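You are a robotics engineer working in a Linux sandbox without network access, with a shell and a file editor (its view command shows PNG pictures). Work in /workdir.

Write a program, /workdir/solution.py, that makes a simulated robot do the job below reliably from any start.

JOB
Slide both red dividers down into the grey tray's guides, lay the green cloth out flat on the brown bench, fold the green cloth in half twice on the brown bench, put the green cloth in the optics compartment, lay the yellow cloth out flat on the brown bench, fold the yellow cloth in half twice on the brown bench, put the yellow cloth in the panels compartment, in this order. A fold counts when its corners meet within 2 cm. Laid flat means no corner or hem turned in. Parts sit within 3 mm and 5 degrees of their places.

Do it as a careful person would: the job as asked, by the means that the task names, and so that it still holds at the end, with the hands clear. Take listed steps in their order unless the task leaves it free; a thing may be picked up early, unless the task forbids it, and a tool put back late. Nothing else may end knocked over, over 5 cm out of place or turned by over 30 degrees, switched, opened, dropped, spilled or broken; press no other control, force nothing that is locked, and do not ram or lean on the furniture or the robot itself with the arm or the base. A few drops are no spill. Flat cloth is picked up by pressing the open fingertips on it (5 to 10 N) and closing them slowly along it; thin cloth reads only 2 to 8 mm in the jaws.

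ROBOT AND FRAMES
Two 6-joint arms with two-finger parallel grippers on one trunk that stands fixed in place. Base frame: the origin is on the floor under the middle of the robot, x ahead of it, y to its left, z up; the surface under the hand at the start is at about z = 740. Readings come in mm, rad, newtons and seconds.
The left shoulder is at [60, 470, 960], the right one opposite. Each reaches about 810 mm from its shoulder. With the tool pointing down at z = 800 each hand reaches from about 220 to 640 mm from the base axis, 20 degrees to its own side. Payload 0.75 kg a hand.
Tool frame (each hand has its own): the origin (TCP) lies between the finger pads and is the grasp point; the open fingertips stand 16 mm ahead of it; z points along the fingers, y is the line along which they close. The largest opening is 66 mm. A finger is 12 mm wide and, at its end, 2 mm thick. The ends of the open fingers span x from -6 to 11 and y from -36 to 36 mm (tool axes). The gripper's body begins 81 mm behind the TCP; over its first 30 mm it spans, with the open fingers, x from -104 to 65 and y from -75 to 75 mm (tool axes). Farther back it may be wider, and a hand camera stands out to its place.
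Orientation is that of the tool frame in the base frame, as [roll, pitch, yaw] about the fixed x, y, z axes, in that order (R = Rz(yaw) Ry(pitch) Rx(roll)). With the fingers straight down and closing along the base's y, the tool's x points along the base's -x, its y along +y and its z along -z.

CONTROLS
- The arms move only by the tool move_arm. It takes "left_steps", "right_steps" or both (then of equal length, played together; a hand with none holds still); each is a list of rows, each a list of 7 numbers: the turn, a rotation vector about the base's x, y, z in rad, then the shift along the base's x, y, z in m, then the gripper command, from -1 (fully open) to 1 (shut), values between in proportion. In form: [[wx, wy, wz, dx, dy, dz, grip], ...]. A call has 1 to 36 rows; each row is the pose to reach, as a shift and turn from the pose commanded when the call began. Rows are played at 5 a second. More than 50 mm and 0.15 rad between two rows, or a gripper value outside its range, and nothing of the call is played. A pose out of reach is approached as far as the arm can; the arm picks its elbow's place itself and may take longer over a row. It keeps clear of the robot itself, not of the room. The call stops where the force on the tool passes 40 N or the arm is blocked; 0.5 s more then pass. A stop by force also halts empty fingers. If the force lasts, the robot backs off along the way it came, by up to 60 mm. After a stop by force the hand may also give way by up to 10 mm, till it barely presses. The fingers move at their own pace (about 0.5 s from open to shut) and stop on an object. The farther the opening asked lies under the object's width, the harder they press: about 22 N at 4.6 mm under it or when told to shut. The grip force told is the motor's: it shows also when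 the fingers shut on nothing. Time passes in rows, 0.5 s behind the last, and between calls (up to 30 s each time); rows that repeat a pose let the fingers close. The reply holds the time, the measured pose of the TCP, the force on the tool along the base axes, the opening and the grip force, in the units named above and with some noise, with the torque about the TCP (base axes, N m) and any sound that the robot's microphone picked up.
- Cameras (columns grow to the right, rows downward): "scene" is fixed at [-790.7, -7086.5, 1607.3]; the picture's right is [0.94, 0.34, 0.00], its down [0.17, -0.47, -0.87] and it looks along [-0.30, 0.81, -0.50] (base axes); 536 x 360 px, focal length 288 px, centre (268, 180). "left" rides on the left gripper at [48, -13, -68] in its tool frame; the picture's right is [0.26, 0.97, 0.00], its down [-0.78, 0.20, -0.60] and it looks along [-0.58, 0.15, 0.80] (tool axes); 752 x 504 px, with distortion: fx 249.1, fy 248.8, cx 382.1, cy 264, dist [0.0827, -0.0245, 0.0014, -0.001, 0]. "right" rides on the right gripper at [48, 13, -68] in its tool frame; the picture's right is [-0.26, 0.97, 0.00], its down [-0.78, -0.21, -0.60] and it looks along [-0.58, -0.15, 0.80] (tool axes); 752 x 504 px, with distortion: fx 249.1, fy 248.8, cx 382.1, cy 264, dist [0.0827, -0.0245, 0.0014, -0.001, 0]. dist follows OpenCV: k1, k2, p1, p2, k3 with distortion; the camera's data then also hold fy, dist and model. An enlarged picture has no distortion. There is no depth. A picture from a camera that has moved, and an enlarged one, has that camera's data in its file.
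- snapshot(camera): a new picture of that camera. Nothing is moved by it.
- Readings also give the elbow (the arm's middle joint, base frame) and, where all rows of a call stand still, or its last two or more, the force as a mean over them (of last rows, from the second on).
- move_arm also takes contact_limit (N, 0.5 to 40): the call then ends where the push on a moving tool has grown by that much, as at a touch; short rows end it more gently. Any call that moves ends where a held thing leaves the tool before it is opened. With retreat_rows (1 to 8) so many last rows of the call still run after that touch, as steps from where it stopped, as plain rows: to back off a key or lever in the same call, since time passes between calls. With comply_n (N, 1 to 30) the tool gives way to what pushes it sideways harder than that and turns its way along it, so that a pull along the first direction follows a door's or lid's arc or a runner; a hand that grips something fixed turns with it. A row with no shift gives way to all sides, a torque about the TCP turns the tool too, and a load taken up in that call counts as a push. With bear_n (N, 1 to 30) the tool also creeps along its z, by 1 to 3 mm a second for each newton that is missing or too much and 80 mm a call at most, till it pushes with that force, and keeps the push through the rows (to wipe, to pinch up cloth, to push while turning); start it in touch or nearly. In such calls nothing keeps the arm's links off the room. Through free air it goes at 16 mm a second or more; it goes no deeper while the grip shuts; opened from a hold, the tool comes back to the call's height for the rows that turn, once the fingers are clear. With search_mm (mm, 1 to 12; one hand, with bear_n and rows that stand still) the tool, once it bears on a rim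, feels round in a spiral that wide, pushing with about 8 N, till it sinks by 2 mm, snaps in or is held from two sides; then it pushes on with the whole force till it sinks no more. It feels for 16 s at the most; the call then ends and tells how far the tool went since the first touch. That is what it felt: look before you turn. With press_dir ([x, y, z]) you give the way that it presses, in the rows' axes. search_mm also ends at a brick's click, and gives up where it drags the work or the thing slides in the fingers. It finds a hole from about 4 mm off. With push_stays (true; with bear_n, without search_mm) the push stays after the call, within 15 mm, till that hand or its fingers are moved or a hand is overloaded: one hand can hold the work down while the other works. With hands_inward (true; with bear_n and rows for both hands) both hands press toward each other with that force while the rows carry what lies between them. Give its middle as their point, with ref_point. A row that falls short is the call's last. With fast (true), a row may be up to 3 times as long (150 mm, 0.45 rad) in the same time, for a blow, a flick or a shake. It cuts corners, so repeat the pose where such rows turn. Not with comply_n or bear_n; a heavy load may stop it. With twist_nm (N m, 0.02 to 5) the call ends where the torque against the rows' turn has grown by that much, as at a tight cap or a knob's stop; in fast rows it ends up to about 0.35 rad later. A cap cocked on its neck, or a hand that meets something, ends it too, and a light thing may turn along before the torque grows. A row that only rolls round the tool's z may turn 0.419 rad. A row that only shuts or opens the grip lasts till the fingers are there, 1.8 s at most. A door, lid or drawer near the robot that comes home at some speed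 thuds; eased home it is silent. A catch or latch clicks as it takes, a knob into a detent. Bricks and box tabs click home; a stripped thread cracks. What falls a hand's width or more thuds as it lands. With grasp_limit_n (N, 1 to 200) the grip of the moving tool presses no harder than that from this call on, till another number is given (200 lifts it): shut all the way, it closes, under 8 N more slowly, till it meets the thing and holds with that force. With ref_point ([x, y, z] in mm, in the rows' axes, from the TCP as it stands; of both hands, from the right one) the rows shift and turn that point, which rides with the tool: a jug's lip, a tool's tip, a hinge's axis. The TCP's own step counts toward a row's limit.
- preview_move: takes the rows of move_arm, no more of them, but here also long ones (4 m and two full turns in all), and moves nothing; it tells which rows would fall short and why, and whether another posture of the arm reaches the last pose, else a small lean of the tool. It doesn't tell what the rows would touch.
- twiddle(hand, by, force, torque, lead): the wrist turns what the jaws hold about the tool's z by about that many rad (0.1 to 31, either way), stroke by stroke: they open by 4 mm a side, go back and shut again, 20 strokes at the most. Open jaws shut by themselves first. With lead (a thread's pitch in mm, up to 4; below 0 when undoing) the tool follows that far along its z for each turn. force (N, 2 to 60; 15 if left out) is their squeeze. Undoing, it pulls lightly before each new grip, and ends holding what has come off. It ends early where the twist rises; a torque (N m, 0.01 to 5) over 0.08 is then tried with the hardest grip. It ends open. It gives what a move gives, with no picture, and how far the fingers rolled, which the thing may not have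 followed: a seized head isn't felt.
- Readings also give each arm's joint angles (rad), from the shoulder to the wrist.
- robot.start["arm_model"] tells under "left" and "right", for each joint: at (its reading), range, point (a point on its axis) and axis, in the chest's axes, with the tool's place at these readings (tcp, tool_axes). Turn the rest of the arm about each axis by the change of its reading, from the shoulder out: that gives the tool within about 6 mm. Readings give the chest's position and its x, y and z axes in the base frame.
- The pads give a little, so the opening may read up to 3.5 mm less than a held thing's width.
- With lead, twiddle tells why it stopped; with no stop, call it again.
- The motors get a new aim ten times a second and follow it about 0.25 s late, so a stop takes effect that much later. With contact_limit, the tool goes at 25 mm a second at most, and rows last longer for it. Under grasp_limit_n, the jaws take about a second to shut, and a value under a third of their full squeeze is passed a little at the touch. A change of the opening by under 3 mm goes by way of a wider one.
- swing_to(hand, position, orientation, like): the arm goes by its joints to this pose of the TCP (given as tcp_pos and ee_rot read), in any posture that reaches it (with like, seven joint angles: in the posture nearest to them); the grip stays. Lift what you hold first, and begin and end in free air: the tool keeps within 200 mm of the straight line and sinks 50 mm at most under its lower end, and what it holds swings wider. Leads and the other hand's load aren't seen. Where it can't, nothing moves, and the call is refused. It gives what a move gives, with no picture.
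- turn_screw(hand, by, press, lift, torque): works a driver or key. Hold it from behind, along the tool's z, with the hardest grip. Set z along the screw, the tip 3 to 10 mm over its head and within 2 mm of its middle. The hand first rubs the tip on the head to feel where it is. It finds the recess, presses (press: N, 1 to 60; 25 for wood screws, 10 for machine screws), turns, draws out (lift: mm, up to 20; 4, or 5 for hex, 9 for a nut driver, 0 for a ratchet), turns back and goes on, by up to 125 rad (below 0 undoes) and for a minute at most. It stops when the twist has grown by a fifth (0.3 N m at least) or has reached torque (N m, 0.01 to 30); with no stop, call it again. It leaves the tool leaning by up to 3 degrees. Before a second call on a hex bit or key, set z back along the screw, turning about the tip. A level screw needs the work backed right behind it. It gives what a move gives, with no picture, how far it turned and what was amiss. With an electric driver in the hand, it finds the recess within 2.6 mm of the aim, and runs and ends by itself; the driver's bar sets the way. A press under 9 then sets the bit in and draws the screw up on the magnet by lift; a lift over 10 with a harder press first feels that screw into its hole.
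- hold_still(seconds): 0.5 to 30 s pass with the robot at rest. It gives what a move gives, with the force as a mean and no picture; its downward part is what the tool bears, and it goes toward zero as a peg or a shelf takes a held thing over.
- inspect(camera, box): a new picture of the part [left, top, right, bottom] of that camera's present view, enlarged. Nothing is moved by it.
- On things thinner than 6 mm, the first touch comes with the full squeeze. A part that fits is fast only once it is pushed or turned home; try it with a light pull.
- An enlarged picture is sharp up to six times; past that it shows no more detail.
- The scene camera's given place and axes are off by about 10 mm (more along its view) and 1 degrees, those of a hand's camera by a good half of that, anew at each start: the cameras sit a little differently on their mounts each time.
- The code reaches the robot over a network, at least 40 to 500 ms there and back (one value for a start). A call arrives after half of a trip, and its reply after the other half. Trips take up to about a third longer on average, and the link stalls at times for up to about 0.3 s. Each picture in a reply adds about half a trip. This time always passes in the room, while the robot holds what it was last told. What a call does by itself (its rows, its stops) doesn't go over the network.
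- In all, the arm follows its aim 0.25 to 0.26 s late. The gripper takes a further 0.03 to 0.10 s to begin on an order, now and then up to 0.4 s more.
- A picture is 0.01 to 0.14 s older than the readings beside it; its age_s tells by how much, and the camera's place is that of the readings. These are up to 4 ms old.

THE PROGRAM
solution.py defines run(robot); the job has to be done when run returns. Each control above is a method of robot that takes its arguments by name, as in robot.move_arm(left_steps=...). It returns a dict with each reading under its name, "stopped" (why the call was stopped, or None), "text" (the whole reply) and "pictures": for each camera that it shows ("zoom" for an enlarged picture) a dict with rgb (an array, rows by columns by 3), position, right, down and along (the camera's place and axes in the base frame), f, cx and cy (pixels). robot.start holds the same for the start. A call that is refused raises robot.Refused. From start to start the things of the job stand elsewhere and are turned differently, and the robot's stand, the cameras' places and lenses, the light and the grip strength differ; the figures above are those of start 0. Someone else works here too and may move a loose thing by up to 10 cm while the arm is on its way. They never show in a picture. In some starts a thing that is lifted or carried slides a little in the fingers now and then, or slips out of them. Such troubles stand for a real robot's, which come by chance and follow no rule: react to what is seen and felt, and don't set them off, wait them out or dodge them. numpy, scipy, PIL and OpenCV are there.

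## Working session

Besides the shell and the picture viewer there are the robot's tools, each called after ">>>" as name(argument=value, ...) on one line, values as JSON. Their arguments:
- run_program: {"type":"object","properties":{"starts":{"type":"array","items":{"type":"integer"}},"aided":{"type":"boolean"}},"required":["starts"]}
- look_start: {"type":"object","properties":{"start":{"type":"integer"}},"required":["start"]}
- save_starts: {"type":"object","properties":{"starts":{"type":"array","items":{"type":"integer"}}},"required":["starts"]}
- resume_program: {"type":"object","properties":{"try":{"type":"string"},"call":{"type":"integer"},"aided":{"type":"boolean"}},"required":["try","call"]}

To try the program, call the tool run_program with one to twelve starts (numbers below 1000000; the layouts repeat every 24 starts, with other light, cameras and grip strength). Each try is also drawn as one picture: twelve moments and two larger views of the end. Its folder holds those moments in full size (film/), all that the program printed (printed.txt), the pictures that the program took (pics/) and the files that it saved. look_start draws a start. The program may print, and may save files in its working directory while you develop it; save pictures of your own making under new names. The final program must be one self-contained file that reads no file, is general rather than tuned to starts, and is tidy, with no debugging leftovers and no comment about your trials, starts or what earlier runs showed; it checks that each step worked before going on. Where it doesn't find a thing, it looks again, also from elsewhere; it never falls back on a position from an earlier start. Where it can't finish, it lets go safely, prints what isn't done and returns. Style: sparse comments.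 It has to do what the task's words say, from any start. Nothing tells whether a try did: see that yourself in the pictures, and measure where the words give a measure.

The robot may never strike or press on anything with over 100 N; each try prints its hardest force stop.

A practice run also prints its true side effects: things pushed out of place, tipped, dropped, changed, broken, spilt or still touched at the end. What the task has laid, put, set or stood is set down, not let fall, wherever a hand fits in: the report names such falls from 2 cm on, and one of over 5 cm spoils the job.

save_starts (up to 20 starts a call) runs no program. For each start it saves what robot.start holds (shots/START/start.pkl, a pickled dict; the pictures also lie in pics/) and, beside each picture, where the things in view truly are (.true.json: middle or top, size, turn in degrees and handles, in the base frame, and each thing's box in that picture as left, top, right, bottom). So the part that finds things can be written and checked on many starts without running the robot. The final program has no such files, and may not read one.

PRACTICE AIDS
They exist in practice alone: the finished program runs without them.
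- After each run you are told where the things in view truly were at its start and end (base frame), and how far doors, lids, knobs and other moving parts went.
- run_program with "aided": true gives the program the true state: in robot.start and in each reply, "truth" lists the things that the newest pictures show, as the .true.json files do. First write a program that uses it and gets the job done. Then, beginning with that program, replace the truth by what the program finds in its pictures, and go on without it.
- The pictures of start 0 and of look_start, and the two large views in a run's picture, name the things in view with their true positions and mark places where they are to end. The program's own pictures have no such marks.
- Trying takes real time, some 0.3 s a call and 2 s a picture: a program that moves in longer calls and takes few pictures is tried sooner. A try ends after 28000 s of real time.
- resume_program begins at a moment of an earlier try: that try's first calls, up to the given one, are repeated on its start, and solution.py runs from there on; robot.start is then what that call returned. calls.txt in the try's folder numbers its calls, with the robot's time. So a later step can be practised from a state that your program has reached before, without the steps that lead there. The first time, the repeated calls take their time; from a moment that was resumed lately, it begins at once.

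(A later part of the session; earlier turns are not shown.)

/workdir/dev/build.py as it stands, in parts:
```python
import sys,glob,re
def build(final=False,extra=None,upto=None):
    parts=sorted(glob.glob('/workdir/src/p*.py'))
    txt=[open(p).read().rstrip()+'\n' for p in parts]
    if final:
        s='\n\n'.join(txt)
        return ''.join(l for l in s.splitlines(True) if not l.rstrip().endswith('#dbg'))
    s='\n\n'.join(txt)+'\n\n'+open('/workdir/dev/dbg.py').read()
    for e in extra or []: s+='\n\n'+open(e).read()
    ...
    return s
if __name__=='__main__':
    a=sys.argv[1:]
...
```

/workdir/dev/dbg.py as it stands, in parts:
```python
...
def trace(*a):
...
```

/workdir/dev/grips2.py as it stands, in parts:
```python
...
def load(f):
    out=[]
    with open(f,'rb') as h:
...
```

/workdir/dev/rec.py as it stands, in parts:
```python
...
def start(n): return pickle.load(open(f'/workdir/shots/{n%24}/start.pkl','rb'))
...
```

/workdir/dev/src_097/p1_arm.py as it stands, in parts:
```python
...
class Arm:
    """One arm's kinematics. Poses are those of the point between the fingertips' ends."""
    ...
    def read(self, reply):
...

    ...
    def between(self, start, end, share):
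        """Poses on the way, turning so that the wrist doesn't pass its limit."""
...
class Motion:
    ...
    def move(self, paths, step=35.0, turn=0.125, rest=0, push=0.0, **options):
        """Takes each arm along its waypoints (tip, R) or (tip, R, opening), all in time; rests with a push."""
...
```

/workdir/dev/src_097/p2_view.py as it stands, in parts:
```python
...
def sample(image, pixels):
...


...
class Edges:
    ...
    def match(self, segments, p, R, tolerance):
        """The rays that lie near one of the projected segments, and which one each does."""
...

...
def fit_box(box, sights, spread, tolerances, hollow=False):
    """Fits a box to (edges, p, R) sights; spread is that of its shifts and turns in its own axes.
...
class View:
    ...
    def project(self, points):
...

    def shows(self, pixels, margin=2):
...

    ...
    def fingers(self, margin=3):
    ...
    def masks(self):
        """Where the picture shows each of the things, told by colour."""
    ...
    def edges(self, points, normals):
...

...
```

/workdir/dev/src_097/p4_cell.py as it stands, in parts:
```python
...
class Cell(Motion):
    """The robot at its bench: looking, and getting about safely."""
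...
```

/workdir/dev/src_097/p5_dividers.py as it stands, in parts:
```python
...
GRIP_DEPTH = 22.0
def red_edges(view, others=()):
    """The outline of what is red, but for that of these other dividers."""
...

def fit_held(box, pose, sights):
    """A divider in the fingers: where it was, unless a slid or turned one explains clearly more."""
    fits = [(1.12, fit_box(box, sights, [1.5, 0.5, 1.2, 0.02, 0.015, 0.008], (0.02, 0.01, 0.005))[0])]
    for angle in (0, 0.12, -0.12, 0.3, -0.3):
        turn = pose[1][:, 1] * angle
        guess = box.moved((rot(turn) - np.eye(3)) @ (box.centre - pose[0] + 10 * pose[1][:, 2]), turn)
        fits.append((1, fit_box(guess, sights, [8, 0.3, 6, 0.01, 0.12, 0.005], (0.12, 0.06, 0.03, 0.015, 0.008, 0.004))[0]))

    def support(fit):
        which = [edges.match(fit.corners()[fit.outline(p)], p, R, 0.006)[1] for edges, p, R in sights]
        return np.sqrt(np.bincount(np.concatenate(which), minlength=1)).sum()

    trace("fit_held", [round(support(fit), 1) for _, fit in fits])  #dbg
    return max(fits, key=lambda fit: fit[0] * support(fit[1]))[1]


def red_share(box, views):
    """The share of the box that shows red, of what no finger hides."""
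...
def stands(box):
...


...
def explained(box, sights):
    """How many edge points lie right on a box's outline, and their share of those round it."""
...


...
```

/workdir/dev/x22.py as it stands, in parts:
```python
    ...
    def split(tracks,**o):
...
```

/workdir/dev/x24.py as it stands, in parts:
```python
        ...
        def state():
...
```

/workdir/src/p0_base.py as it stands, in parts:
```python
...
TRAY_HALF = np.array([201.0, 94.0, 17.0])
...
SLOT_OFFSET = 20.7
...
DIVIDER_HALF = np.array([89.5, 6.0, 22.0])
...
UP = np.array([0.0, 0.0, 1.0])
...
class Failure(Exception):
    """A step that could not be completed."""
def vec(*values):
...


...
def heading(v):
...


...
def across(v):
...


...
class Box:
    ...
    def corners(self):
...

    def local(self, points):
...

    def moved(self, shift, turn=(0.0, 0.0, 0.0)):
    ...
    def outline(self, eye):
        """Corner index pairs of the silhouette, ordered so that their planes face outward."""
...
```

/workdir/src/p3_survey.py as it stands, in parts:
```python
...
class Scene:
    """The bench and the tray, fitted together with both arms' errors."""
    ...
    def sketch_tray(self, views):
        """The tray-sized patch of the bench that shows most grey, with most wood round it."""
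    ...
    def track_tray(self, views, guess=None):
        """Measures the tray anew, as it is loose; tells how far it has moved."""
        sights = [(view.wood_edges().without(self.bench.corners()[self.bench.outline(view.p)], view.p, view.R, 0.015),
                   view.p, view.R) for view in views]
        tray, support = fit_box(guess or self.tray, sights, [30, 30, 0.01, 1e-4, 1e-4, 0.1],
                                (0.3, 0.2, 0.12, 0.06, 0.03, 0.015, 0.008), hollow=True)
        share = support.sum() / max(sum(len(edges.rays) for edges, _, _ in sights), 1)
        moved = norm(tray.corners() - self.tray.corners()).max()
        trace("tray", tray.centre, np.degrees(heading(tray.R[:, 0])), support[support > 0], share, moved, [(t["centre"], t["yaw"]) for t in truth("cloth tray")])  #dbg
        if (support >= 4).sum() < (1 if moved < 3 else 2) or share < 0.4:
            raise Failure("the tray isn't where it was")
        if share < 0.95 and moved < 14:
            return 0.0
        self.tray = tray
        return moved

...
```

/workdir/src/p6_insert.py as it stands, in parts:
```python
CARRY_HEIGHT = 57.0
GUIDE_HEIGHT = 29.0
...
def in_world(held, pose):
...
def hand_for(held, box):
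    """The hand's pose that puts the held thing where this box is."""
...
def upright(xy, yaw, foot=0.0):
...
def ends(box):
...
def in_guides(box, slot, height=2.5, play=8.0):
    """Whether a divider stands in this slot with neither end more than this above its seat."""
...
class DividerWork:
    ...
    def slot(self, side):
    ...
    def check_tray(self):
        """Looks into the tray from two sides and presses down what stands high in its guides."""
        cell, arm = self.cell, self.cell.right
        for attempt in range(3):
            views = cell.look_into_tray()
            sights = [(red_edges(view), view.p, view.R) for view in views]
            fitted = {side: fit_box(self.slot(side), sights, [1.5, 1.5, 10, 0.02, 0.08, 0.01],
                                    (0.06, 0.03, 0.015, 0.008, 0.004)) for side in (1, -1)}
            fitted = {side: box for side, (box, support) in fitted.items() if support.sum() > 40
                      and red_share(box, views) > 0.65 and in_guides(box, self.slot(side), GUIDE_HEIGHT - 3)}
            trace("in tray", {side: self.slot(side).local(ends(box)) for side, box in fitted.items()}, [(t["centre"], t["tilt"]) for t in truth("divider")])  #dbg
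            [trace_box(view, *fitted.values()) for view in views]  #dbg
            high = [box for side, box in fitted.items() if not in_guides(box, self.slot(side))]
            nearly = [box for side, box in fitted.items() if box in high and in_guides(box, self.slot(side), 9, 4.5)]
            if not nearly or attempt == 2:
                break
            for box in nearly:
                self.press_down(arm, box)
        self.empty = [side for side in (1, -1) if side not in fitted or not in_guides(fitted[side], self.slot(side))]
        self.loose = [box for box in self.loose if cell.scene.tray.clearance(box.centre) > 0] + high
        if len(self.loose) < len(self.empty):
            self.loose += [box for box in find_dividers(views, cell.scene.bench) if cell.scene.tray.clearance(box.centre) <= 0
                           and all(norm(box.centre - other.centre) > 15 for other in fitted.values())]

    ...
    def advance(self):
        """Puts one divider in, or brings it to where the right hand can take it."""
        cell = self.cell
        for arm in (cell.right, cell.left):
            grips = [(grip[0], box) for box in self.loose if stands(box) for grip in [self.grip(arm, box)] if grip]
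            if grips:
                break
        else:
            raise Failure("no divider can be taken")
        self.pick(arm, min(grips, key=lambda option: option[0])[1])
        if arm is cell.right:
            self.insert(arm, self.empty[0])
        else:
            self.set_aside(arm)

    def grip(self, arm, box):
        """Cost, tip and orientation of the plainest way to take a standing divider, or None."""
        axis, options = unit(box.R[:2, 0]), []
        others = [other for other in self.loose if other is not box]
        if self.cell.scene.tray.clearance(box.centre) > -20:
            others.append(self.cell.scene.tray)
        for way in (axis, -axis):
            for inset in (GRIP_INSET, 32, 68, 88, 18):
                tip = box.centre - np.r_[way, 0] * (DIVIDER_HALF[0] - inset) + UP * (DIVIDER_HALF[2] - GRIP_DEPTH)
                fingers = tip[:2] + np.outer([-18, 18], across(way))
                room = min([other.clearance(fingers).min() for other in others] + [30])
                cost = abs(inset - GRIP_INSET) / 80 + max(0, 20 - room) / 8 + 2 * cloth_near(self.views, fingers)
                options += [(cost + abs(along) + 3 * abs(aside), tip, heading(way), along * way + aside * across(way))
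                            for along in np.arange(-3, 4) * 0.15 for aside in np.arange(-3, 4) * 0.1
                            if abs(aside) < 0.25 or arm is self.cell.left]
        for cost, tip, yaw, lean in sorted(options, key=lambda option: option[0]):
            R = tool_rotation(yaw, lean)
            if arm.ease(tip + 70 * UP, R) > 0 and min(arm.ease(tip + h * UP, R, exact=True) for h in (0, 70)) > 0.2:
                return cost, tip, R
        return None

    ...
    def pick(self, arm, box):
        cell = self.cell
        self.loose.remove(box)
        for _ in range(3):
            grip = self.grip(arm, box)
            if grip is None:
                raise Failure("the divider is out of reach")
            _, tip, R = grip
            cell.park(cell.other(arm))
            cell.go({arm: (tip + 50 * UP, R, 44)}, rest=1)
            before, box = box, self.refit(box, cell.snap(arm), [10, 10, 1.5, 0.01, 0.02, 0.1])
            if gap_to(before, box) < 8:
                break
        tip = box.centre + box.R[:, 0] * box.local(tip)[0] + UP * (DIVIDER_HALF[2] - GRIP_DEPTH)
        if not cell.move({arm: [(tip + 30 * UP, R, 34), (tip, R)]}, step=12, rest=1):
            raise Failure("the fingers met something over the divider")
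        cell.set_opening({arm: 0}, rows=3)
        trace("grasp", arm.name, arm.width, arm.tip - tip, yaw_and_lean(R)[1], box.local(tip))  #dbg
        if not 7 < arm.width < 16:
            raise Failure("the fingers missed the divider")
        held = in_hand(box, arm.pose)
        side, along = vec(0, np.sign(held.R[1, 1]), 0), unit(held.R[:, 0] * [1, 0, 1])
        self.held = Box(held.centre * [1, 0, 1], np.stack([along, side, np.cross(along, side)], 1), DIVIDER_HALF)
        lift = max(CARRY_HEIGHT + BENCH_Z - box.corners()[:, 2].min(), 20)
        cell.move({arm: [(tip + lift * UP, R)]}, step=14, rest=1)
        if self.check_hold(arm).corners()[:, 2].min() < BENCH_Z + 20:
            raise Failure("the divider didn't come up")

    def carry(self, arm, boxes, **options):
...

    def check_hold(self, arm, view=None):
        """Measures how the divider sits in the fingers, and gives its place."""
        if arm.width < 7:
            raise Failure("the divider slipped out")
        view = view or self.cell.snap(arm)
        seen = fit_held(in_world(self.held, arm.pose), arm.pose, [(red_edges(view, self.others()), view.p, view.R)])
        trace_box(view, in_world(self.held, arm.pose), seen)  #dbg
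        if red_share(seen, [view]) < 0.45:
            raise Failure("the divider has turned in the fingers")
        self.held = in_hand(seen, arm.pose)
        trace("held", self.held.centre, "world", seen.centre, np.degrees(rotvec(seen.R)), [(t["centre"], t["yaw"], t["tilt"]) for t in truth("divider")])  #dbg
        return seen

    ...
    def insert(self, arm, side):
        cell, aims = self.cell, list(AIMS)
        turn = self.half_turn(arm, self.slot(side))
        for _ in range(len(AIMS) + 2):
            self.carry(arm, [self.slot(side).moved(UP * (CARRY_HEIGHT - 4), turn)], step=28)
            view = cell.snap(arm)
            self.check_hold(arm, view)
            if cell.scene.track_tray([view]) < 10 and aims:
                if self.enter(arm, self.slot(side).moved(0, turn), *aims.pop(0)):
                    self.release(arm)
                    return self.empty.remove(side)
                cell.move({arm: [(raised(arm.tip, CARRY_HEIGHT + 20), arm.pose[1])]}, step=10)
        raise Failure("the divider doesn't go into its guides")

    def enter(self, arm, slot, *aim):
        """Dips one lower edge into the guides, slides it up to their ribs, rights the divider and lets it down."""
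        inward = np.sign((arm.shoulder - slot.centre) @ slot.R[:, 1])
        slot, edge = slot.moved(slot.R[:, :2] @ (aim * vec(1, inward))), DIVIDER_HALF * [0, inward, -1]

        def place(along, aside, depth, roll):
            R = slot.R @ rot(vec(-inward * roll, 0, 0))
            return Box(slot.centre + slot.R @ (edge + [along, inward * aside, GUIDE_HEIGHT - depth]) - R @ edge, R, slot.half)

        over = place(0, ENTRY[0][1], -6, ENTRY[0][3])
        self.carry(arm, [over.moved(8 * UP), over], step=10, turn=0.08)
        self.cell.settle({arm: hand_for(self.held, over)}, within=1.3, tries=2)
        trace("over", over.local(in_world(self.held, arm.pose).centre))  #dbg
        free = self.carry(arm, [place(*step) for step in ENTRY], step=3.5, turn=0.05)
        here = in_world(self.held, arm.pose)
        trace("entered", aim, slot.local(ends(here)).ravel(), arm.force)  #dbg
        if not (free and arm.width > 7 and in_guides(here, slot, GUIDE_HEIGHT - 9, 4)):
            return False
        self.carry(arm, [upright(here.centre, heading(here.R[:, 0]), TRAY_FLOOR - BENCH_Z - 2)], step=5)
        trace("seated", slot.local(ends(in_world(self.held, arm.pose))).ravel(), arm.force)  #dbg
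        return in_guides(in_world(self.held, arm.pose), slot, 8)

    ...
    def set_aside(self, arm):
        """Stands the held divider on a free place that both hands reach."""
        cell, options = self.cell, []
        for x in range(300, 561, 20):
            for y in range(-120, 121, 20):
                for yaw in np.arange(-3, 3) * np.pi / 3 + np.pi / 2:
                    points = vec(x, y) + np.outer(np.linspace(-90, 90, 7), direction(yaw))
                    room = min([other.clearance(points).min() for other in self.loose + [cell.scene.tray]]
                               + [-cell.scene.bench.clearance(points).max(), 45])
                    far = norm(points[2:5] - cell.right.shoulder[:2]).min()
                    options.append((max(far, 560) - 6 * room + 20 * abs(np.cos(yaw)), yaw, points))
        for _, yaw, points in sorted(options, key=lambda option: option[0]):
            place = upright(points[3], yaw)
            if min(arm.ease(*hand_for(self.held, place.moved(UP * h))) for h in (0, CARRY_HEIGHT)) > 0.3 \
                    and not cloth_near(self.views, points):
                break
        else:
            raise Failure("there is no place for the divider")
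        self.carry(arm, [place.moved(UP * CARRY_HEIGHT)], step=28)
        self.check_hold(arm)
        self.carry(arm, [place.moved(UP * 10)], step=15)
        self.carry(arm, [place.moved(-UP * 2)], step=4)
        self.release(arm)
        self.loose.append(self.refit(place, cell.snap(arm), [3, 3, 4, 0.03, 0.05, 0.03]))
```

View /tmp/a.png

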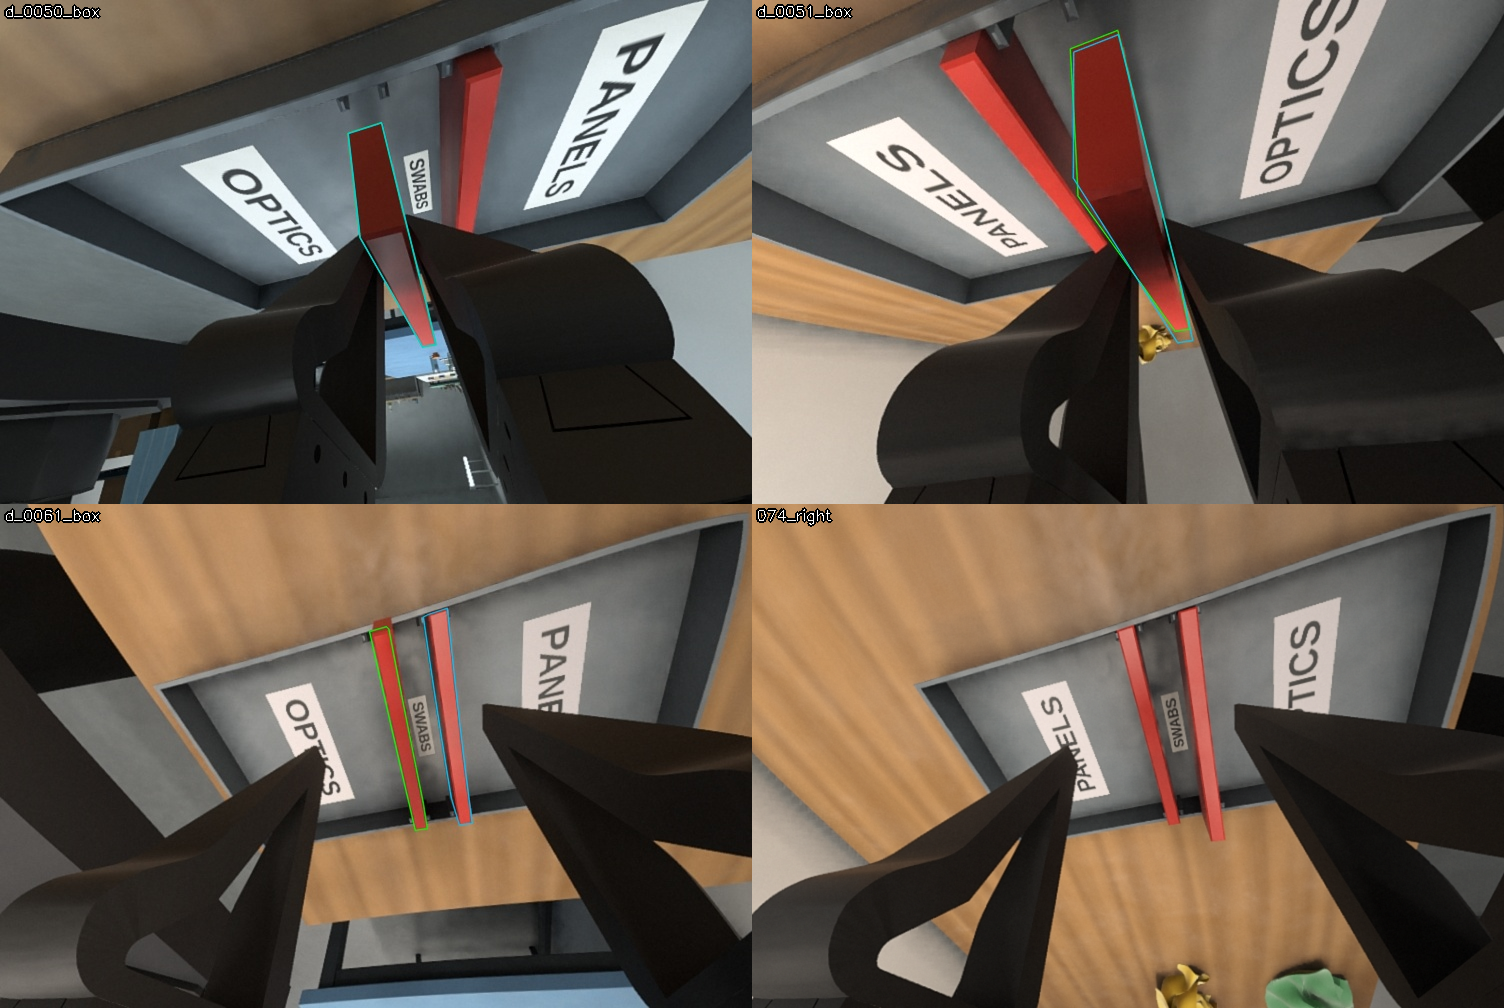

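```bash
cd /workdir && cp -r src dev/src_098 && python3 - <<'E'
import re
def sub(f,a,b):
    s=open(f).read(); assert s.count(a)==1,(f,a,s.count(a)); open(f,'w').write(s.replace(a,b))
sub('src/p3_survey.py','''        if (support >= 4).sum() < (1 if moved < 3 else 2) or share < 0.4:
            raise Failure("the tray isn't where it was")
        if share < 0.95 and moved < 14:
            return 0.0
''','''        doubtful = share < 0.95 or (support >= 4).sum() < 2
        if doubtful and support.sum() > 25 and moved < (14 if share > 0.6 else 25):
            return 0.0
        if (support >= 4).sum() < 2 or share < 0.4:
            raise Failure("the tray isn't where it was")
''')
sub('src/p5_dividers.py','''def fit_held(box, pose, sights):''','''def outline_support(box, sights):
    """How well a box's outline is borne out; many edges count for more than a long one."""
    which = [edges.match(box.corners()[box.outline(p)], p, R, 0.006)[1] + 6 * i for i, (edges, p, R) in enumerate(sights)]
    return np.sqrt(np.bincount(np.concatenate(which), minlength=1)).sum()


def fit_in_slot(slot, sights):
    """A divider in or on its guides, with either end or both standing high."""
    fits = []
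    for rise, pitch in ((0, 0), (7, 0.08), (7, -0.08), (15, 0.17), (15, -0.17), (15, 0), (29, 0)):
        fits.append(fit_box(slot.moved(UP * rise, slot.R[:, 1] * pitch), sights, [1.5, 1.5, 5, 0.03, 0.05, 0.01],
                            (0.03, 0.015, 0.008, 0.004))[0])
    trace("in slot", [round(outline_support(fit, sights), 1) for fit in fits])  #dbg
    return max(fits, key=lambda fit: outline_support(fit, sights))


def fit_held(box, pose, sights):''')
sub('src/p5_dividers.py','''
    def support(fit):
        which = [edges.match(fit.corners()[fit.outline(p)], p, R, 0.006)[1] for edges, p, R in sights]
        return np.sqrt(np.bincount(np.concatenate(which), minlength=1)).sum()

    trace("fit_held", [round(support(fit), 1) for _, fit in fits])  #dbg
    return max(fits, key=lambda fit: fit[0] * support(fit[1]))[1]
''','''    trace("fit_held", [round(outline_support(fit, sights), 1) for _, fit in fits])  #dbg
    return max(fits, key=lambda fit: fit[0] * outline_support(fit[1], sights))[1]
''')
sub('src/p6_insert.py','''            fitted = {side: fit_box(self.slot(side), sights, [1.5, 1.5, 10, 0.02, 0.08, 0.01],
                                    (0.06, 0.03, 0.015, 0.008, 0.004)) for side in (1, -1)}
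            fitted = {side: box for side, (box, support) in fitted.items() if support.sum() > 40
                      and red_share(box, views) > 0.65 and in_guides(box, self.slot(side), GUIDE_HEIGHT - 3)}
''','''            fitted = {side: fit_in_slot(self.slot(side), sights) for side in (1, -1)}
            fitted = {side: box for side, box in fitted.items() if explained(box, sights)[0] > 40
                      and red_share(box, views) > 0.65 and in_guides(box, self.slot(side), GUIDE_HEIGHT + 7)}
''')
sub('src/p6_insert.py','''        for arm in (cell.right, cell.left):
            grips = [(grip[0], box) for box in self.loose if stands(box) for grip in [self.grip(arm, box)] if grip]
            if grips:
                break
        else:
            raise Failure("no divider can be taken")
        self.pick(arm, min(grips, key=lambda option: option[0])[1])
''','''        options = [(grip[0] + 1.5 * (arm is cell.left), arm, box) for arm in cell.arms for box in self.loose
                   if stands(box) for grip in [self.grip(arm, box)] if grip]
        if not options:
            raise Failure("no divider can be taken")
        _, arm, box = min(options, key=lambda option: option[0])
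        self.pick(arm, box)
''')
sub('src/p6_insert.py','''                options += [(cost + abs(along) + 3 * abs(aside), tip, heading(way), along * way + aside * across(way))
                            for along in np.arange(-3, 4) * 0.15 for aside in np.arange(-3, 4) * 0.1
                            if abs(aside) < 0.25 or arm is self.cell.left]
''','''                options += [(cost + abs(along) + 2 * abs(aside) + 8 * aside ** 2, tip, heading(way), along * way + aside * across(way))
                            for along in np.arange(-4, 5) * 0.15 for aside in np.arange(-5, 6) * 0.1]
''')
sub('src/p6_insert.py','''        tip = box.centre + box.R[:, 0] * box.local(tip)[0] + UP * (DIVIDER_HALF[2] - GRIP_DEPTH)
        if not cell.move({arm: [(tip + 30 * UP, R, 34), (tip, R)]}, step=12, rest=1):
''','''        aside = box.R[:, 1] @ R[:, 2]
        tip = box.centre + box.R[:, :2] @ [box.local(tip)[0], 10 * aside] + UP * (DIVIDER_HALF[2] - GRIP_DEPTH)
        if not cell.move({arm: [(tip + 30 * UP, R, 34 + 20 * abs(aside)), (tip, R)]}, step=12, rest=1):
''')
sub('src/p6_insert.py','''    def check_hold(self, arm, view=None):''','''    def carry_over(self, arm, box):
        """Carries the divider to this place, rising where it would dip as the hand turns."""
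        poses = arm.between(arm.pose, hand_for(self.held, box), np.linspace(0, 1, 7)[1:])
        lows = [in_world(self.held, pose).corners()[:, 2].min() for pose in poses]
        self.cell.move({arm: [(tip + UP * max(lows[-1] - low, 0), R) for (tip, R), low in zip(poses, lows)]}, step=28, rest=1)

    def check_hold(self, arm, view=None):''')
sub('src/p6_insert.py','''            self.carry(arm, [self.slot(side).moved(UP * (CARRY_HEIGHT - 4), turn)], step=28)
''','''            self.carry_over(arm, self.slot(side).moved(UP * (CARRY_HEIGHT - 4), turn))
''')
sub('src/p6_insert.py','''        self.carry(arm, [place.moved(UP * CARRY_HEIGHT)], step=28)
''','''        self.carry_over(arm, place.moved(UP * CARRY_HEIGHT))
''')
sub('src/p6_insert.py','''        return in_guides(in_world(self.held, arm.pose), slot, 8)''','''        return in_guides(in_world(self.held, arm.pose), slot, 4)''')
E
ls dev | tr '\n' ' '; cat dev/x32.py; cat dev/crop.py; grep -l "DividerWork" dev/x*.py; ls shots | sort -n | tr '\n' ' '
```

```text
__pycache__ bodygap.py build.py cl.sh crop.py dbg.py ex0.py f2.sh grips.py grips2.py laystat.py lib0.py mont.py old_f2.py old_p8.py old_p9.py picof.py poses.pkl queue.txt r3_fold.py rec.py res.sh results.txt seg.sh sheets.py show.sh sol.py src_064 src_090 src_097 src_098 sum.sh t1.py t10.py t11.py t12.py t13.py t14.py t15.py t16.py t17.py t18.py t2.py t3.py t4.py t5.py t6.py t7.py t8.py t9.py vis0.py x1.py x10.py x11.py x12.py x13.py x14.py x15.py x16.py x17.py x18.py x19.py x2.py x20.py x21.py x22.py x23.py x24.py x25.py x26.py x27.py x28.py x29.py x3.py x30.py x31.py x32.py x33.py x34.py x35.py x36.py x37.py x4.py x5.py x6.py x7.py x8.py x9.py MOST_STEPS = 26
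# crop.py RUN radius_mm n:x,y ...  crops of view n and n-1 round a bench point
import sys,pickle,glob,cv2,numpy as np
run=sys.argv[1]; rad=float(sys.argv[2]); views={}; k=0
f=open(f'/workdir/runs/{run}/rec.pkl','rb')
while True:
    try: r=pickle.load(f)
    except EOFError: break
    if r[0]=='view': views[r[1]]=(k,r); k+=1
pics=sorted(glob.glob(f'/workdir/runs/{run}/pics/*.png'))
import re
byn={int(re.match(r'(\d+)',p.split('/')[-1]).group(1)):p for p in pics}
tiles=[]
for a in sys.argv[3:]:
    n,xy=a.split(':'); n=int(n); xy=np.array(eval(xy),float)
    for m in (n-1,n):
        if m not in views: continue
        k,r=views[m]; d=r[4]; im=cv2.imread(pics[len(pics)-len(views)+k])
        P=(np.r_[xy,745]-d['p'])@d['R']; px=d['K']@(P/P[2]); s=rad*d['K'][0,0]/P[2]
        M=np.array([[s/150,0,px[0]-s],[0,s/150,px[1]-s]])
        t=cv2.warpAffine(im,M,(300,300),flags=cv2.INTER_CUBIC|cv2.WARP_INVERSE_MAP); cv2.putText(t,f'{m}{r[3][0]}',(2,12),0,0.45,(255,255,255),1); tiles.append(t)
while len(tiles)%6: tiles.append(np.zeros((300,300,3),np.uint8))
cv2.imwrite('/tmp/a.png',np.vstack([np.hstack(tiles[i:i+6]) for i in range(0,len(tiles),6)]))
dev/x10.py
dev/x12.py
dev/x27.py
dev/x3.py
dev/x4.py
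dev/x5.py
0 1 2 3 4 5 6 7 8 9 10 11 12 13 14 15 16 17 18 19 20 21 22 23 
```

```bash
cd /workdir && cat dev/x27.py dev/sol.py dev/rec.py dev/grips2.py; python3 -c "
import json;d=json.load(open('shots/8/pics/000_scene.true.json'));print([ (t['name'],t.get('centre'),t.get('yaw')) for t in (d if isinstance(d,list) else d['things'])])" | cut -c1-900
```

```text
MOST_LAYS=12
def now(c,colour):
    c.snap(c.left); t=true_cloth(colour); return t[0]-[0,0,740]
def scoop_trials(c,w,k0,n):
    h=w.hands; V=[(30,(1.7,.6)),(30,(2.5,1.)),(36,(4,4)),(30,(1.,2.5)),(26,(4,4))]
    for k in range(n):
        d,st=V[(k0+k)%5]; arm=c.arms[k%2]; sheet=w.look(190); fl,nl,nr,fr=quadrangle(sheet.outline)
        n_,f_=(nl,fl) if arm is c.left else (nr,fr); out=unit(nl+fl-nr-fr)*arm.side; share=(.5,.38,.62)[k//2%3]
        edge,_=sheet.edge(norm(sheet.outline-(n_+share*(f_-n_))).argmin())
        t0=true_cloth(w.colour)[0]-[0,0,740]; two=np.argsort(norm(t0[:,:2]-n_))[:2]
        if norm(t0[two[0]]-t0[two[1]])>45: trace('RES strip spoiled'); return
        tries=[]; pinch=h.pinch; h.pinch=lambda *a:(tries.append(1),pinch(*a))
        try: h.take({arm:scoop(edge,out,d,steps=st)},sheet)
        except Failure as f: trace('RES scoop',d,st,'failed',f); w.put_down(); continue
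        finally: h.pinch=pinch
        p0,R=arm.pose
        c.move({arm:[(raised(p0[:2]-12*out,45),R),(raised(p0[:2]-40*out,75),R)]},step=14,rest=1)
        trace_image(f'up{k}',c.snap(arm).rgb[...,::-1]); t=true_cloth(w.colour)[0]-[0,0,740]
        trace('RES scoop',k,arm.name[0],d,st,len(tries),'z',I(t[two,2]),'dist',I(norm(t[two]-(arm.tip-[0,0,740]))-norm(t0[two,:2]-edge)),'apart',I(norm(t0[two[0]]-t0[two[1]])),I(norm(t[two[0]]-t[two[1]])))
        c.move({arm:[(raised(p0[:2]-5*out,45),R),(raised(edge-12*out,11),R)]},step=12,rest=1)
        h.release([arm],out); h.smooth({arm:edge-24*out},out)
def run(robot):
    c=Cell(robot); views=c.survey(); trace_start(robot,c)
    views=[views[i] for i in (0,1,8,9,14,15,16,17)]
    DividerWork(c,views).run()
    c.let_go()
    g,y=ClothWork(c,'green',views),ClothWork(c,'yellow',views)
    y.make_room(g.where)
    w=g
    sheet=w.spread(); trace('RES flat',spread_of(w.colour))
    w.first_fold(sheet); sheet=w.look(190); trace('RES F1',spread_of(w.colour))
    scoop_trials(c,w,int(_os.getcwd().split('start')[-1]),10)
import os; os.environ.setdefault('TRACE','/tmp/tr.txt'); open(os.environ['TRACE'],'w').close()
import build as _b
open('/tmp/_sol.py','w').write(_b.build())
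exec(compile(open('/tmp/_sol.py').read(),'/tmp/_sol.py','exec'))
__all__=[k for k in globals() if not k.startswith('__')]
import pickle, glob, os, numpy as np, cv2
def load(d):
    f=open(f'/workdir/runs/{d}/rec.pkl','rb'); R=[]
    while True:
        try: R.append(pickle.load(f))
        except EOFError: break
    return R
def start(n): return pickle.load(open(f'/workdir/shots/{n%24}/start.pkl','rb'))
def views(d,G):
    """recorded views as View objects; G = globals of sol"""
    st=int(d.split('start')[1]); S=start(st)
    V=[r for r in load(d) if r[0]=='view']
    P=[p for p in sorted(glob.glob(f'/workdir/runs/{d}/pics/*.png'),key=lambda p:int(os.path.basename(p).split('_')[0])) if int(os.path.basename(p).split('_')[0])>0 and 'scene' not in os.path.basename(p)]
    if len(P)!=len(V): print('pics',len(P),'views',len(V))
    out=[]
    for r,p in zip(V,P[-len(V):] if len(P)>len(V) else P):
        v=G['View'].__new__(G['View']); a=G['Arm'](r[3],S); a.mount=r[4]['mount']; a.q=r[4]['q']
        v.known_masks=None; v.arm=a; v.file=p; v.id=r[1]; v.tag=r[2]; v.truth=r[5]
        for k,x in r[4].items(): setattr(v,k,x)
        v.rgb=cv2.imread(p)[...,::-1].copy(); out.append(v)
    return out
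def tile(ims,cols,w=None,out='/tmp/a.png'):
    if w: ims=[cv2.resize(i,(w,int(w*i.shape[0]/i.shape[1])),interpolation=cv2.INTER_AREA) for i in ims]
    H=max(i.shape[0] for i in ims); W=max(i.shape[1] for i in ims)
    ims=[np.pad(i,((0,H-i.shape[0]),(0,W-i.shape[1]),(0,0))) for i in ims]
    while len(ims)%cols: ims.append(np.zeros_like(ims[0]))
    cv2.imwrite(out,np.vstack([np.hstack(ims[i:i+cols]) for i in range(0,len(ims),cols)]))
import sys,glob,re,pickle,numpy as np
def load(f):
    out=[]
    with open(f,'rb') as h:
        while True:
            try: out.append(pickle.load(h))
            except EOFError: return out
for run in sys.argv[1:]:
  for d in sorted(glob.glob(f'/workdir/runs/{run}_*/')):
    R=load(d+'rec.pkl'); n=0; rep={}; call={}
    for r in R:
        if r[0]=='reply': n+=1; rep[n]=r[1]
        elif r[0]=='view': n+=1
        elif r[0]=='call': call[n+1]=r[1]
    L=open(d+'out.txt').read().replace('np.float64','').splitlines(); pair=None
    for i,l in enumerate(L):
        if '] pair' in l: pair=eval(l[l.index('[(['):])
        if '] look' in l: pair=None
        if '] closed' in l and pair:
            k=int(l.split()[1][1:]); c=eval(l.split('closed ')[1]); t=next(eval(x.split('took ')[1]) for x in L[i:] if 'took [(' in x)
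            pr=sorted(pair,key=lambda g:-g[0][1])
            k0=k
            while 'left the tool' in (rep.get(k0-1,{}).get('stopped') or ''): k0-=1
            for j,(cc,tt) in enumerate(zip(c,t)):
                nm={'l':'left','r':'right'}[tt[0]]; g=pr[j]
                if g[1]==38 and tt[1]>0.5: continue
                ks=[x for x in (k0-2,k0-1,k) if x in rep]
                print('ok  ' if tt[1]>0.5 else 'MISS',d.split('/')[-2][9:],k,tt[0],g[0],g[1],'z',cc[0][2],'Fz',[round(rep[x][nm+'_wrist_force'][2],1) for x in ks],'dz',[round(rep[x][nm+'_tcp_pos'][2]-rep[k][nm+'_tcp_pos'][2],1) for x in ks[:-1]],tt[2],tt[3])
[('divider', [566.0, -99.0, 762.0], 116.0), ('divider', [397.0, -89.0, 762.0], 47.0), ('green cloth', [339.0, 274.0, 756.0], None), ('brown bench', None, -90.0), ('optics compartment', None, -90.0), ('yellow cloth', [578.0, 181.0, 762.0], None), ('panels compartment', None, -90.0), ('cloth tray', [477.0, -410.0, 757.0], -90.0)]
```

```bash
cd /workdir/dev && cat > t19.py <<'E'
import sol, rec, json, pickle, numpy as np, time
from sol import *
G=vars(sol)
for run,ids in (('098_start46',(59,61)),('098_start46',(67,69)),('098_start30',None),('098_start37',None),('098_start40',None),('098_start33',(73,75))):
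    V=rec.views(run,G); arms,boxes,off=pickle.load(open(f'/workdir/runs/{run}/state.pkl','rb'))
    if ids is None:
        n=[int(l.split()[1][1:]) for l in open(f'/workdir/runs/{run}/out.txt') if 'in tray' in l][0]; ids=(n-2,n)
    views=[v for v in V if v.id in ids]
    s=Scene.__new__(Scene); s.bench,s.tray=[Box(*b) for b in boxes]; s.track_tray(views, s.sketch_tray(views) if '33' in run else None)
    sights=[(red_edges(v),v.p,v.R) for v in views]
    for side in (1,-1):
        slot=upright(s.tray.centre+side*SLOT_OFFSET*s.tray.R[:,0],heading(s.tray.R[:,1]),4)
        t=time.time(); b=fit_in_slot(slot,sights); print(run,side,slot.local(ends(b)).round(1).tolist(),explained(b,sights),round(red_share(b,views),2),round(time.time()-t,1))
print(open('/tmp/tr.txt').read()[:3000])
for st in range(24):
    d=json.load(open(f'/workdir/shots/{st}/pics/000_scene.true.json')); d=d if isinstance(d,list) else d['things']
    S=rec.start(st); c=Cell.__new__(Cell); c.left,c.right=c.arms=[Arm(n,S) for n in ('left','right')]
    c.scene=Scene.__new__(Scene); t=[t for t in d if t['name']=='cloth tray'][0]; c.scene.tray=Box(t['centre'],np.eye(3),TRAY_HALF)
    w=DividerWork.__new__(DividerWork); w.cell=c; w.views=[]; w.loose=[upright(np.array(t['centre']),np.radians(t['yaw'])) for t in d if t['name']=='divider']
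    sol.cloth_near=lambda *a: False
    out=[]
    for b in w.loose:
        for a in c.arms[::-1]:
            g=w.grip(a,b)
            out.append(f"{a.name[0]} " + ('-' if not g else f"{g[0]:.2f} al{(g[2][:,2]@b.R[:,0]):.2f} as{(g[2][:,2]@b.R[:,1]):.2f}"))
    print(st,[b.centre[:2].astype(int).tolist() for b in w.loose],out)
E
python3 t19.py 2>&1 | cut -c1-220
```

```text
098_start46 1 [[89.1, -2.1, 9.3], [-89.9, -1.8, 10.6]] (419, 0.9812646370023419) 1.0 0.1
098_start46 -1 [[90.5, -5.6, 31.6], [-85.2, 1.2, -1.5]] (394, 0.8678414096916299) 1.0 0.1
098_start46 1 [[88.5, -2.9, -1.4], [-90.3, -1.9, 8.2]] (423, 0.9883177570093458) 1.0 0.1
098_start46 -1 [[90.6, -5.1, 0.1], [-85.2, -1.1, 33.6]] (204, 0.4700460829493088) 0.98 0.1
098_start30 1 [[89.7, -1.9, -0.5], [-89.3, -1.9, -0.7]] (431, 1.0) 1.0 0.1
098_start30 -1 [[89.7, 1.4, -0.4], [-89.3, 1.4, -0.6]] (399, 0.9300699300699301) 1.0 0.1
098_start37 1 [[88.7, -2.1, -1.5], [-89.8, -0.6, 11.6]] (437, 0.9909297052154195) 1.0 0.1
098_start37 -1 [[90.5, 0.2, 11.3], [-88.0, 2.2, -1.6]] (437, 0.9886877828054299) 1.0 0.1
098_start40 1 [[89.2, -1.7, -1.5], [-89.8, -1.6, -1.1]] (423, 0.9635535307517085) 1.0 0.1
098_start40 -1 [[90.0, 0.9, -1.2], [-89.0, 1.3, -1.2]] (419, 0.9501133786848073) 1.0 0.1
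098_start33 1 [[88.8, -0.1, -1.0], [-90.1, 0.2, 5.7]] (380, 0.9090909090909091) 1.0 0.1
098_start33 -1 [[89.5, -0.0, 0.0], [-89.5, 0.0, 0.0]] (0, 0.0) 0.0 0.1
[0s c0 r2] tray [ 479.64 -209.12  757.  ] -0.04 [137  51  38  25  40  27 142  41] 1.0 0.41 []
[0s c0 r3] in slot [np.float64(47.0), np.float64(45.8), np.float64(46.2), np.float64(45.8), np.float64(45.0), np.float64(48.6), np.float64(48.5)]
[0s c0 r3] in slot [np.float64(39.6), np.float64(45.2), np.float64(45.9), np.float64(45.0), np.float64(58.0), np.float64(47.6), np.float64(50.9)]
[0s c0 r5] tray [ 479.85 -209.09  757.  ] -0.02 [ 42  26 138  51 134  51  39  26] 1.0 0.28 []
[0s c0 r5] in slot [np.float64(48.0), np.float64(50.6), np.float64(49.5), np.float64(52.7), np.float64(47.5), np.float64(48.4), np.float64(48.3)]
[0s c0 r5] in slot [np.float64(33.6), np.float64(32.2), np.float64(34.8), np.float64(37.4), np.float64(30.8), np.float64(34.3), np.float64(33.7)]
[0s c0 r9] tray [ 472.04 -209.47  757.  ] 0.12 [128  43  42  23  42  24 137  43] 1.0 0.79 []
[0s c0 r10] in slot [np.float64(58.1), np.float64(55.6), np.float64(55.5), np.float64(55.6), np.float64(55.5), np.float64(52.8), np.float64(49.4)]
[0s c0 r10] in slot [np.float64(57.5), np.float64(55.3), np.float64(55.8), np.float64(55.3), np.float64(55.8), np.float64(53.3), np.float64(48.6)]
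[0s c0 r13] tray [ 478.29 -304.09  757.  ] 0.57 [123  36  46  21  48  22 128  36] 1.0 0.35 []
[0s c0 r13] in slot [np.float64(52.8), np.float64(54.4), np.float64(52.0), np.float64(54.4), np.float64(52.8), np.float64(50.4), np.float64(50.2)]
[0s c0 r13] in slot [np.float64(50.6), np.float64(47.3), np.float64(50.3), np.float64(47.1), np.float64(53.4), np.float64(46.2), np.float64(50.6)]
[0s c0 r15] tray [ 535.12 -256.26  757.  ] 0.53 [131  45  43  22  45  24 136  45] 1.0 0.2 []
[0s c0 r15] in slot [np.float64(58.4), np.float64(54.2), np.float64(56.4), np.float64(54.2), np.float64(56.4), np.float64(53.0), np.float64(50.3)]
[0s c0 r16] in slot [np.float64(59.0), np.float64(53.2), np.float64(50.9), np.float64(53.3), np.float64(50.8), np.float64(50.2), np.float64(46.7)]
[0s c0 r20] tray [ 471.12 -164.97  757.  ] 15.45 [136  43  25  43 115  47] 1.0 252.17 []
[0s c0 r20] in slot [np.float64(54.6), np.float64(54.6), np.float64(54.5), np.float64(54.6), np.float64(54.1), np.float64(48.7), np.float64(49.6)]
[0s c0 r20] in slot [np.float64(0.0), np.float64(0.0), np.float64(0.0), np.float64(0.0), np.float64(0.0), np.float64(0.0), np.float64(0.0)]

0 [[439, 32], [332, -16]] ['r 1.02 al-0.29 as0.20', 'l 0.00 al0.00 as0.00', 'r 0.00 al0.00 as0.00', 'l 0.00 al0.00 as0.00']
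Traceback (most recent call last):
  File "/workdir/dev/t19.py", line 18, in <module>
    c.scene=Scene.__new__(Scene); t=[t for t in d if t['name']=='cloth tray'][0]; c.scene.tray=Box(t['centre'],np.eye(3),TRAY_HALF)
                                    ~~~~~~~~~~~~~~~~~~~~~~~~~~~~~~~~~~~~~~~~~^^^
IndexError: list index out of range
```

```bash
cd /workdir && python3 - <<'E'
s=open('src/p5_dividers.py').read()
a=s.index('def fit_in_slot'); b=s.index('def fit_held')
s=s[:a]+'''def fit_in_slot(slot, views):
    """A divider in or on its guides. From above, an end that stands high shows farther out."""
    rises = np.arange(41)
    probes = slot.centre + np.array([[[[x, y, DIVIDER_HALF[2] + rise] for y in (-4, 0, 4)] for rise in rises]
                                     for x in DIVIDER_HALF[0] * vec(1, -1)]) @ slot.R.T
    red = np.all([(sample(view.masks()["red"] | view.fingers(3), pixels) | ~view.shows(pixels)).any(-1)
                  for view in views for pixels in [view.project(probes)]], axis=0)
    first, second = (red * rises).max(1)
    trace("rises", first, second)  #dbg
    guess = slot.moved(UP * (first + second) / 2, slot.R[:, 1] * (second - first) / (2 * DIVIDER_HALF[0]))
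    return fit_box(guess, [(red_edges(view), view.p, view.R) for view in views], [1.5, 1.5, 10, 0.02, 0.08, 0.01],
                   (0.06, 0.03, 0.015, 0.008, 0.004))


'''+s[b:]
a=s.index('def outline_support'); b=s.index('def fit_in_slot')
s=s[:a]+s[b:]
s=s.replace('''    trace("fit_held", [round(outline_support(fit, sights), 1) for _, fit in fits])  #dbg
    return max(fits, key=lambda fit: fit[0] * outline_support(fit[1], sights))[1]
''','''
    def support(fit):
        which = [edges.match(fit.corners()[fit.outline(p)], p, R, 0.006)[1] for edges, p, R in sights]
        return np.sqrt(np.bincount(np.concatenate(which), minlength=1)).sum()

    trace("fit_held", [round(support(fit), 1) for _, fit in fits])  #dbg
    return max(fits, key=lambda fit: fit[0] * support(fit[1]))[1]
''')
open('src/p5_dividers.py','w').write(s)
s=open('src/p6_insert.py').read()
s=s.replace('''            sights = [(red_edges(view), view.p, view.R) for view in views]
            fitted = {side: fit_in_slot(self.slot(side), sights) for side in (1, -1)}
            fitted = {side: box for side, box in fitted.items() if explained(box, sights)[0] > 40
''','''            fitted = {side: fit_in_slot(self.slot(side), views) for side in (1, -1)}
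            fitted = {side: box for side, (box, support) in fitted.items() if support.sum() > 40
''')
open('src/p6_insert.py','w').write(s)
s=open('dev/t19.py').read()
s=s.replace("b=fit_in_slot(slot,sights);","b=fit_in_slot(slot,views)[0];").replace("d=d if isinstance(d,list) else d['things']","d=d if isinstance(d,list) else d['things']\n    for cam in ('left','right'): d+=[t for t in json.load(open(f'/workdir/shots/{st}/pics/000_{cam}.true.json')) if not any(u.get('centre')==t.get('centre') for u in d)]").replace("t=[t for t in d if t['name']=='cloth tray'][0]","t=([t for t in d if t['name']=='cloth tray']+[dict(centre=[500,-500,757])])[0]")
open('dev/t19.py','w').write(s)
E
cd dev; python3 t19.py 2>&1 | cut -c1-220
```

```text
098_start46 1 [[89.1, -1.7, -0.9], [-89.9, -2.0, -0.7]] (334, 0.780373831775701) 1.0 0.1
098_start46 -1 [[90.6, -6.2, 31.5], [-85.2, -0.2, -1.6]] (327, 0.7155361050328227) 1.0 0.1
098_start46 1 [[89.2, -1.9, -1.0], [-89.8, -2.2, -0.7]] (337, 0.7873831775700935) 1.0 0.1
098_start46 -1 [[91.1, -6.7, 16.4], [-86.8, -0.4, -2.4]] (207, 0.4641255605381166) 1.0 0.1
098_start30 1 [[89.7, -1.9, -0.5], [-89.3, -1.8, -0.7]] (431, 1.0) 1.0 0.1
098_start30 -1 [[89.7, 1.4, -0.4], [-89.3, 1.4, -0.6]] (389, 0.9067599067599068) 1.0 0.1
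098_start37 1 [[89.9, -1.4, -1.0], [-89.1, -1.1, -1.5]] (348, 0.7873303167420814) 1.0 0.1
098_start37 -1 [[89.8, 0.5, -1.0], [-89.2, 1.2, -1.3]] (349, 0.786036036036036) 1.0 0.1
098_start40 1 [[89.2, -1.7, -1.5], [-89.8, -1.6, -1.1]] (421, 0.9611872146118722) 1.0 0.1
098_start40 -1 [[89.9, 0.9, -1.0], [-89.1, 1.3, -1.4]] (414, 0.9409090909090909) 1.0 0.1
098_start33 1 [[89.4, -0.1, -0.7], [-89.6, -0.2, -0.8]] (365, 0.8732057416267942) 1.0 0.1
098_start33 -1 [[89.5, -0.0, 0.0], [-89.5, 0.0, 0.0]] (0, 0.0) 0.0 0.1
[0s c0 r2] tray [ 479.64 -209.12  757.  ] -0.04 [137  51  38  25  40  27 142  41] 1.0 0.41 []
[0s c0 r2] rises 0 0
[0s c0 r2] rises 28 0
[0s c0 r5] tray [ 479.85 -209.09  757.  ] -0.02 [ 42  26 138  51 134  51  39  26] 1.0 0.28 []
[0s c0 r5] rises 0 0
[0s c0 r5] rises 15 0
[0s c0 r8] tray [ 472.04 -209.47  757.  ] 0.12 [128  43  42  23  42  24 137  43] 1.0 0.79 []
[0s c0 r9] rises 0 0
[0s c0 r9] rises 1 0
[0s c0 r11] tray [ 478.29 -304.09  757.  ] 0.57 [123  36  46  21  48  22 128  36] 1.0 0.35 []
[0s c0 r11] rises 0 0
[0s c0 r12] rises 0 0
[0s c0 r14] tray [ 535.12 -256.26  757.  ] 0.53 [131  45  43  22  45  24 136  45] 1.0 0.2 []
[0s c0 r14] rises 0 0
[0s c0 r14] rises 0 0
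[0s c0 r18] tray [ 471.12 -164.97  757.  ] 15.45 [136  43  25  43 115  47] 1.0 252.17 []
[0s c0 r18] rises 0 0
[0s c0 r18] rises 0 0

Traceback (most recent call last):
  File "/workdir/dev/t19.py", line 17, in <module>
    for cam in ('left','right'): d+=[t for t in json.load(open(f'/workdir/shots/{st}/pics/000_{cam}.true.json')) if not any(u.get('centre')==t.get('centre') for u in d)]
                                                                                                                        ~~~^^^^^^^^^^^^^^^^^^^^^^^^^^^^^^^^^^^^^^^^^^^^^
  File "/workdir/dev/t19.py", line 17, in <genexpr>
    for cam in ('left','right'): d+=[t for t in json.load(open(f'/workdir/shots/{st}/pics/000_{cam}.true.json')) if not any(u.get('centre')==t.get('centre') for u in d)]
                                                                                                                                             ^^^^^
AttributeError: 'str' object has no attribute 'get'
```

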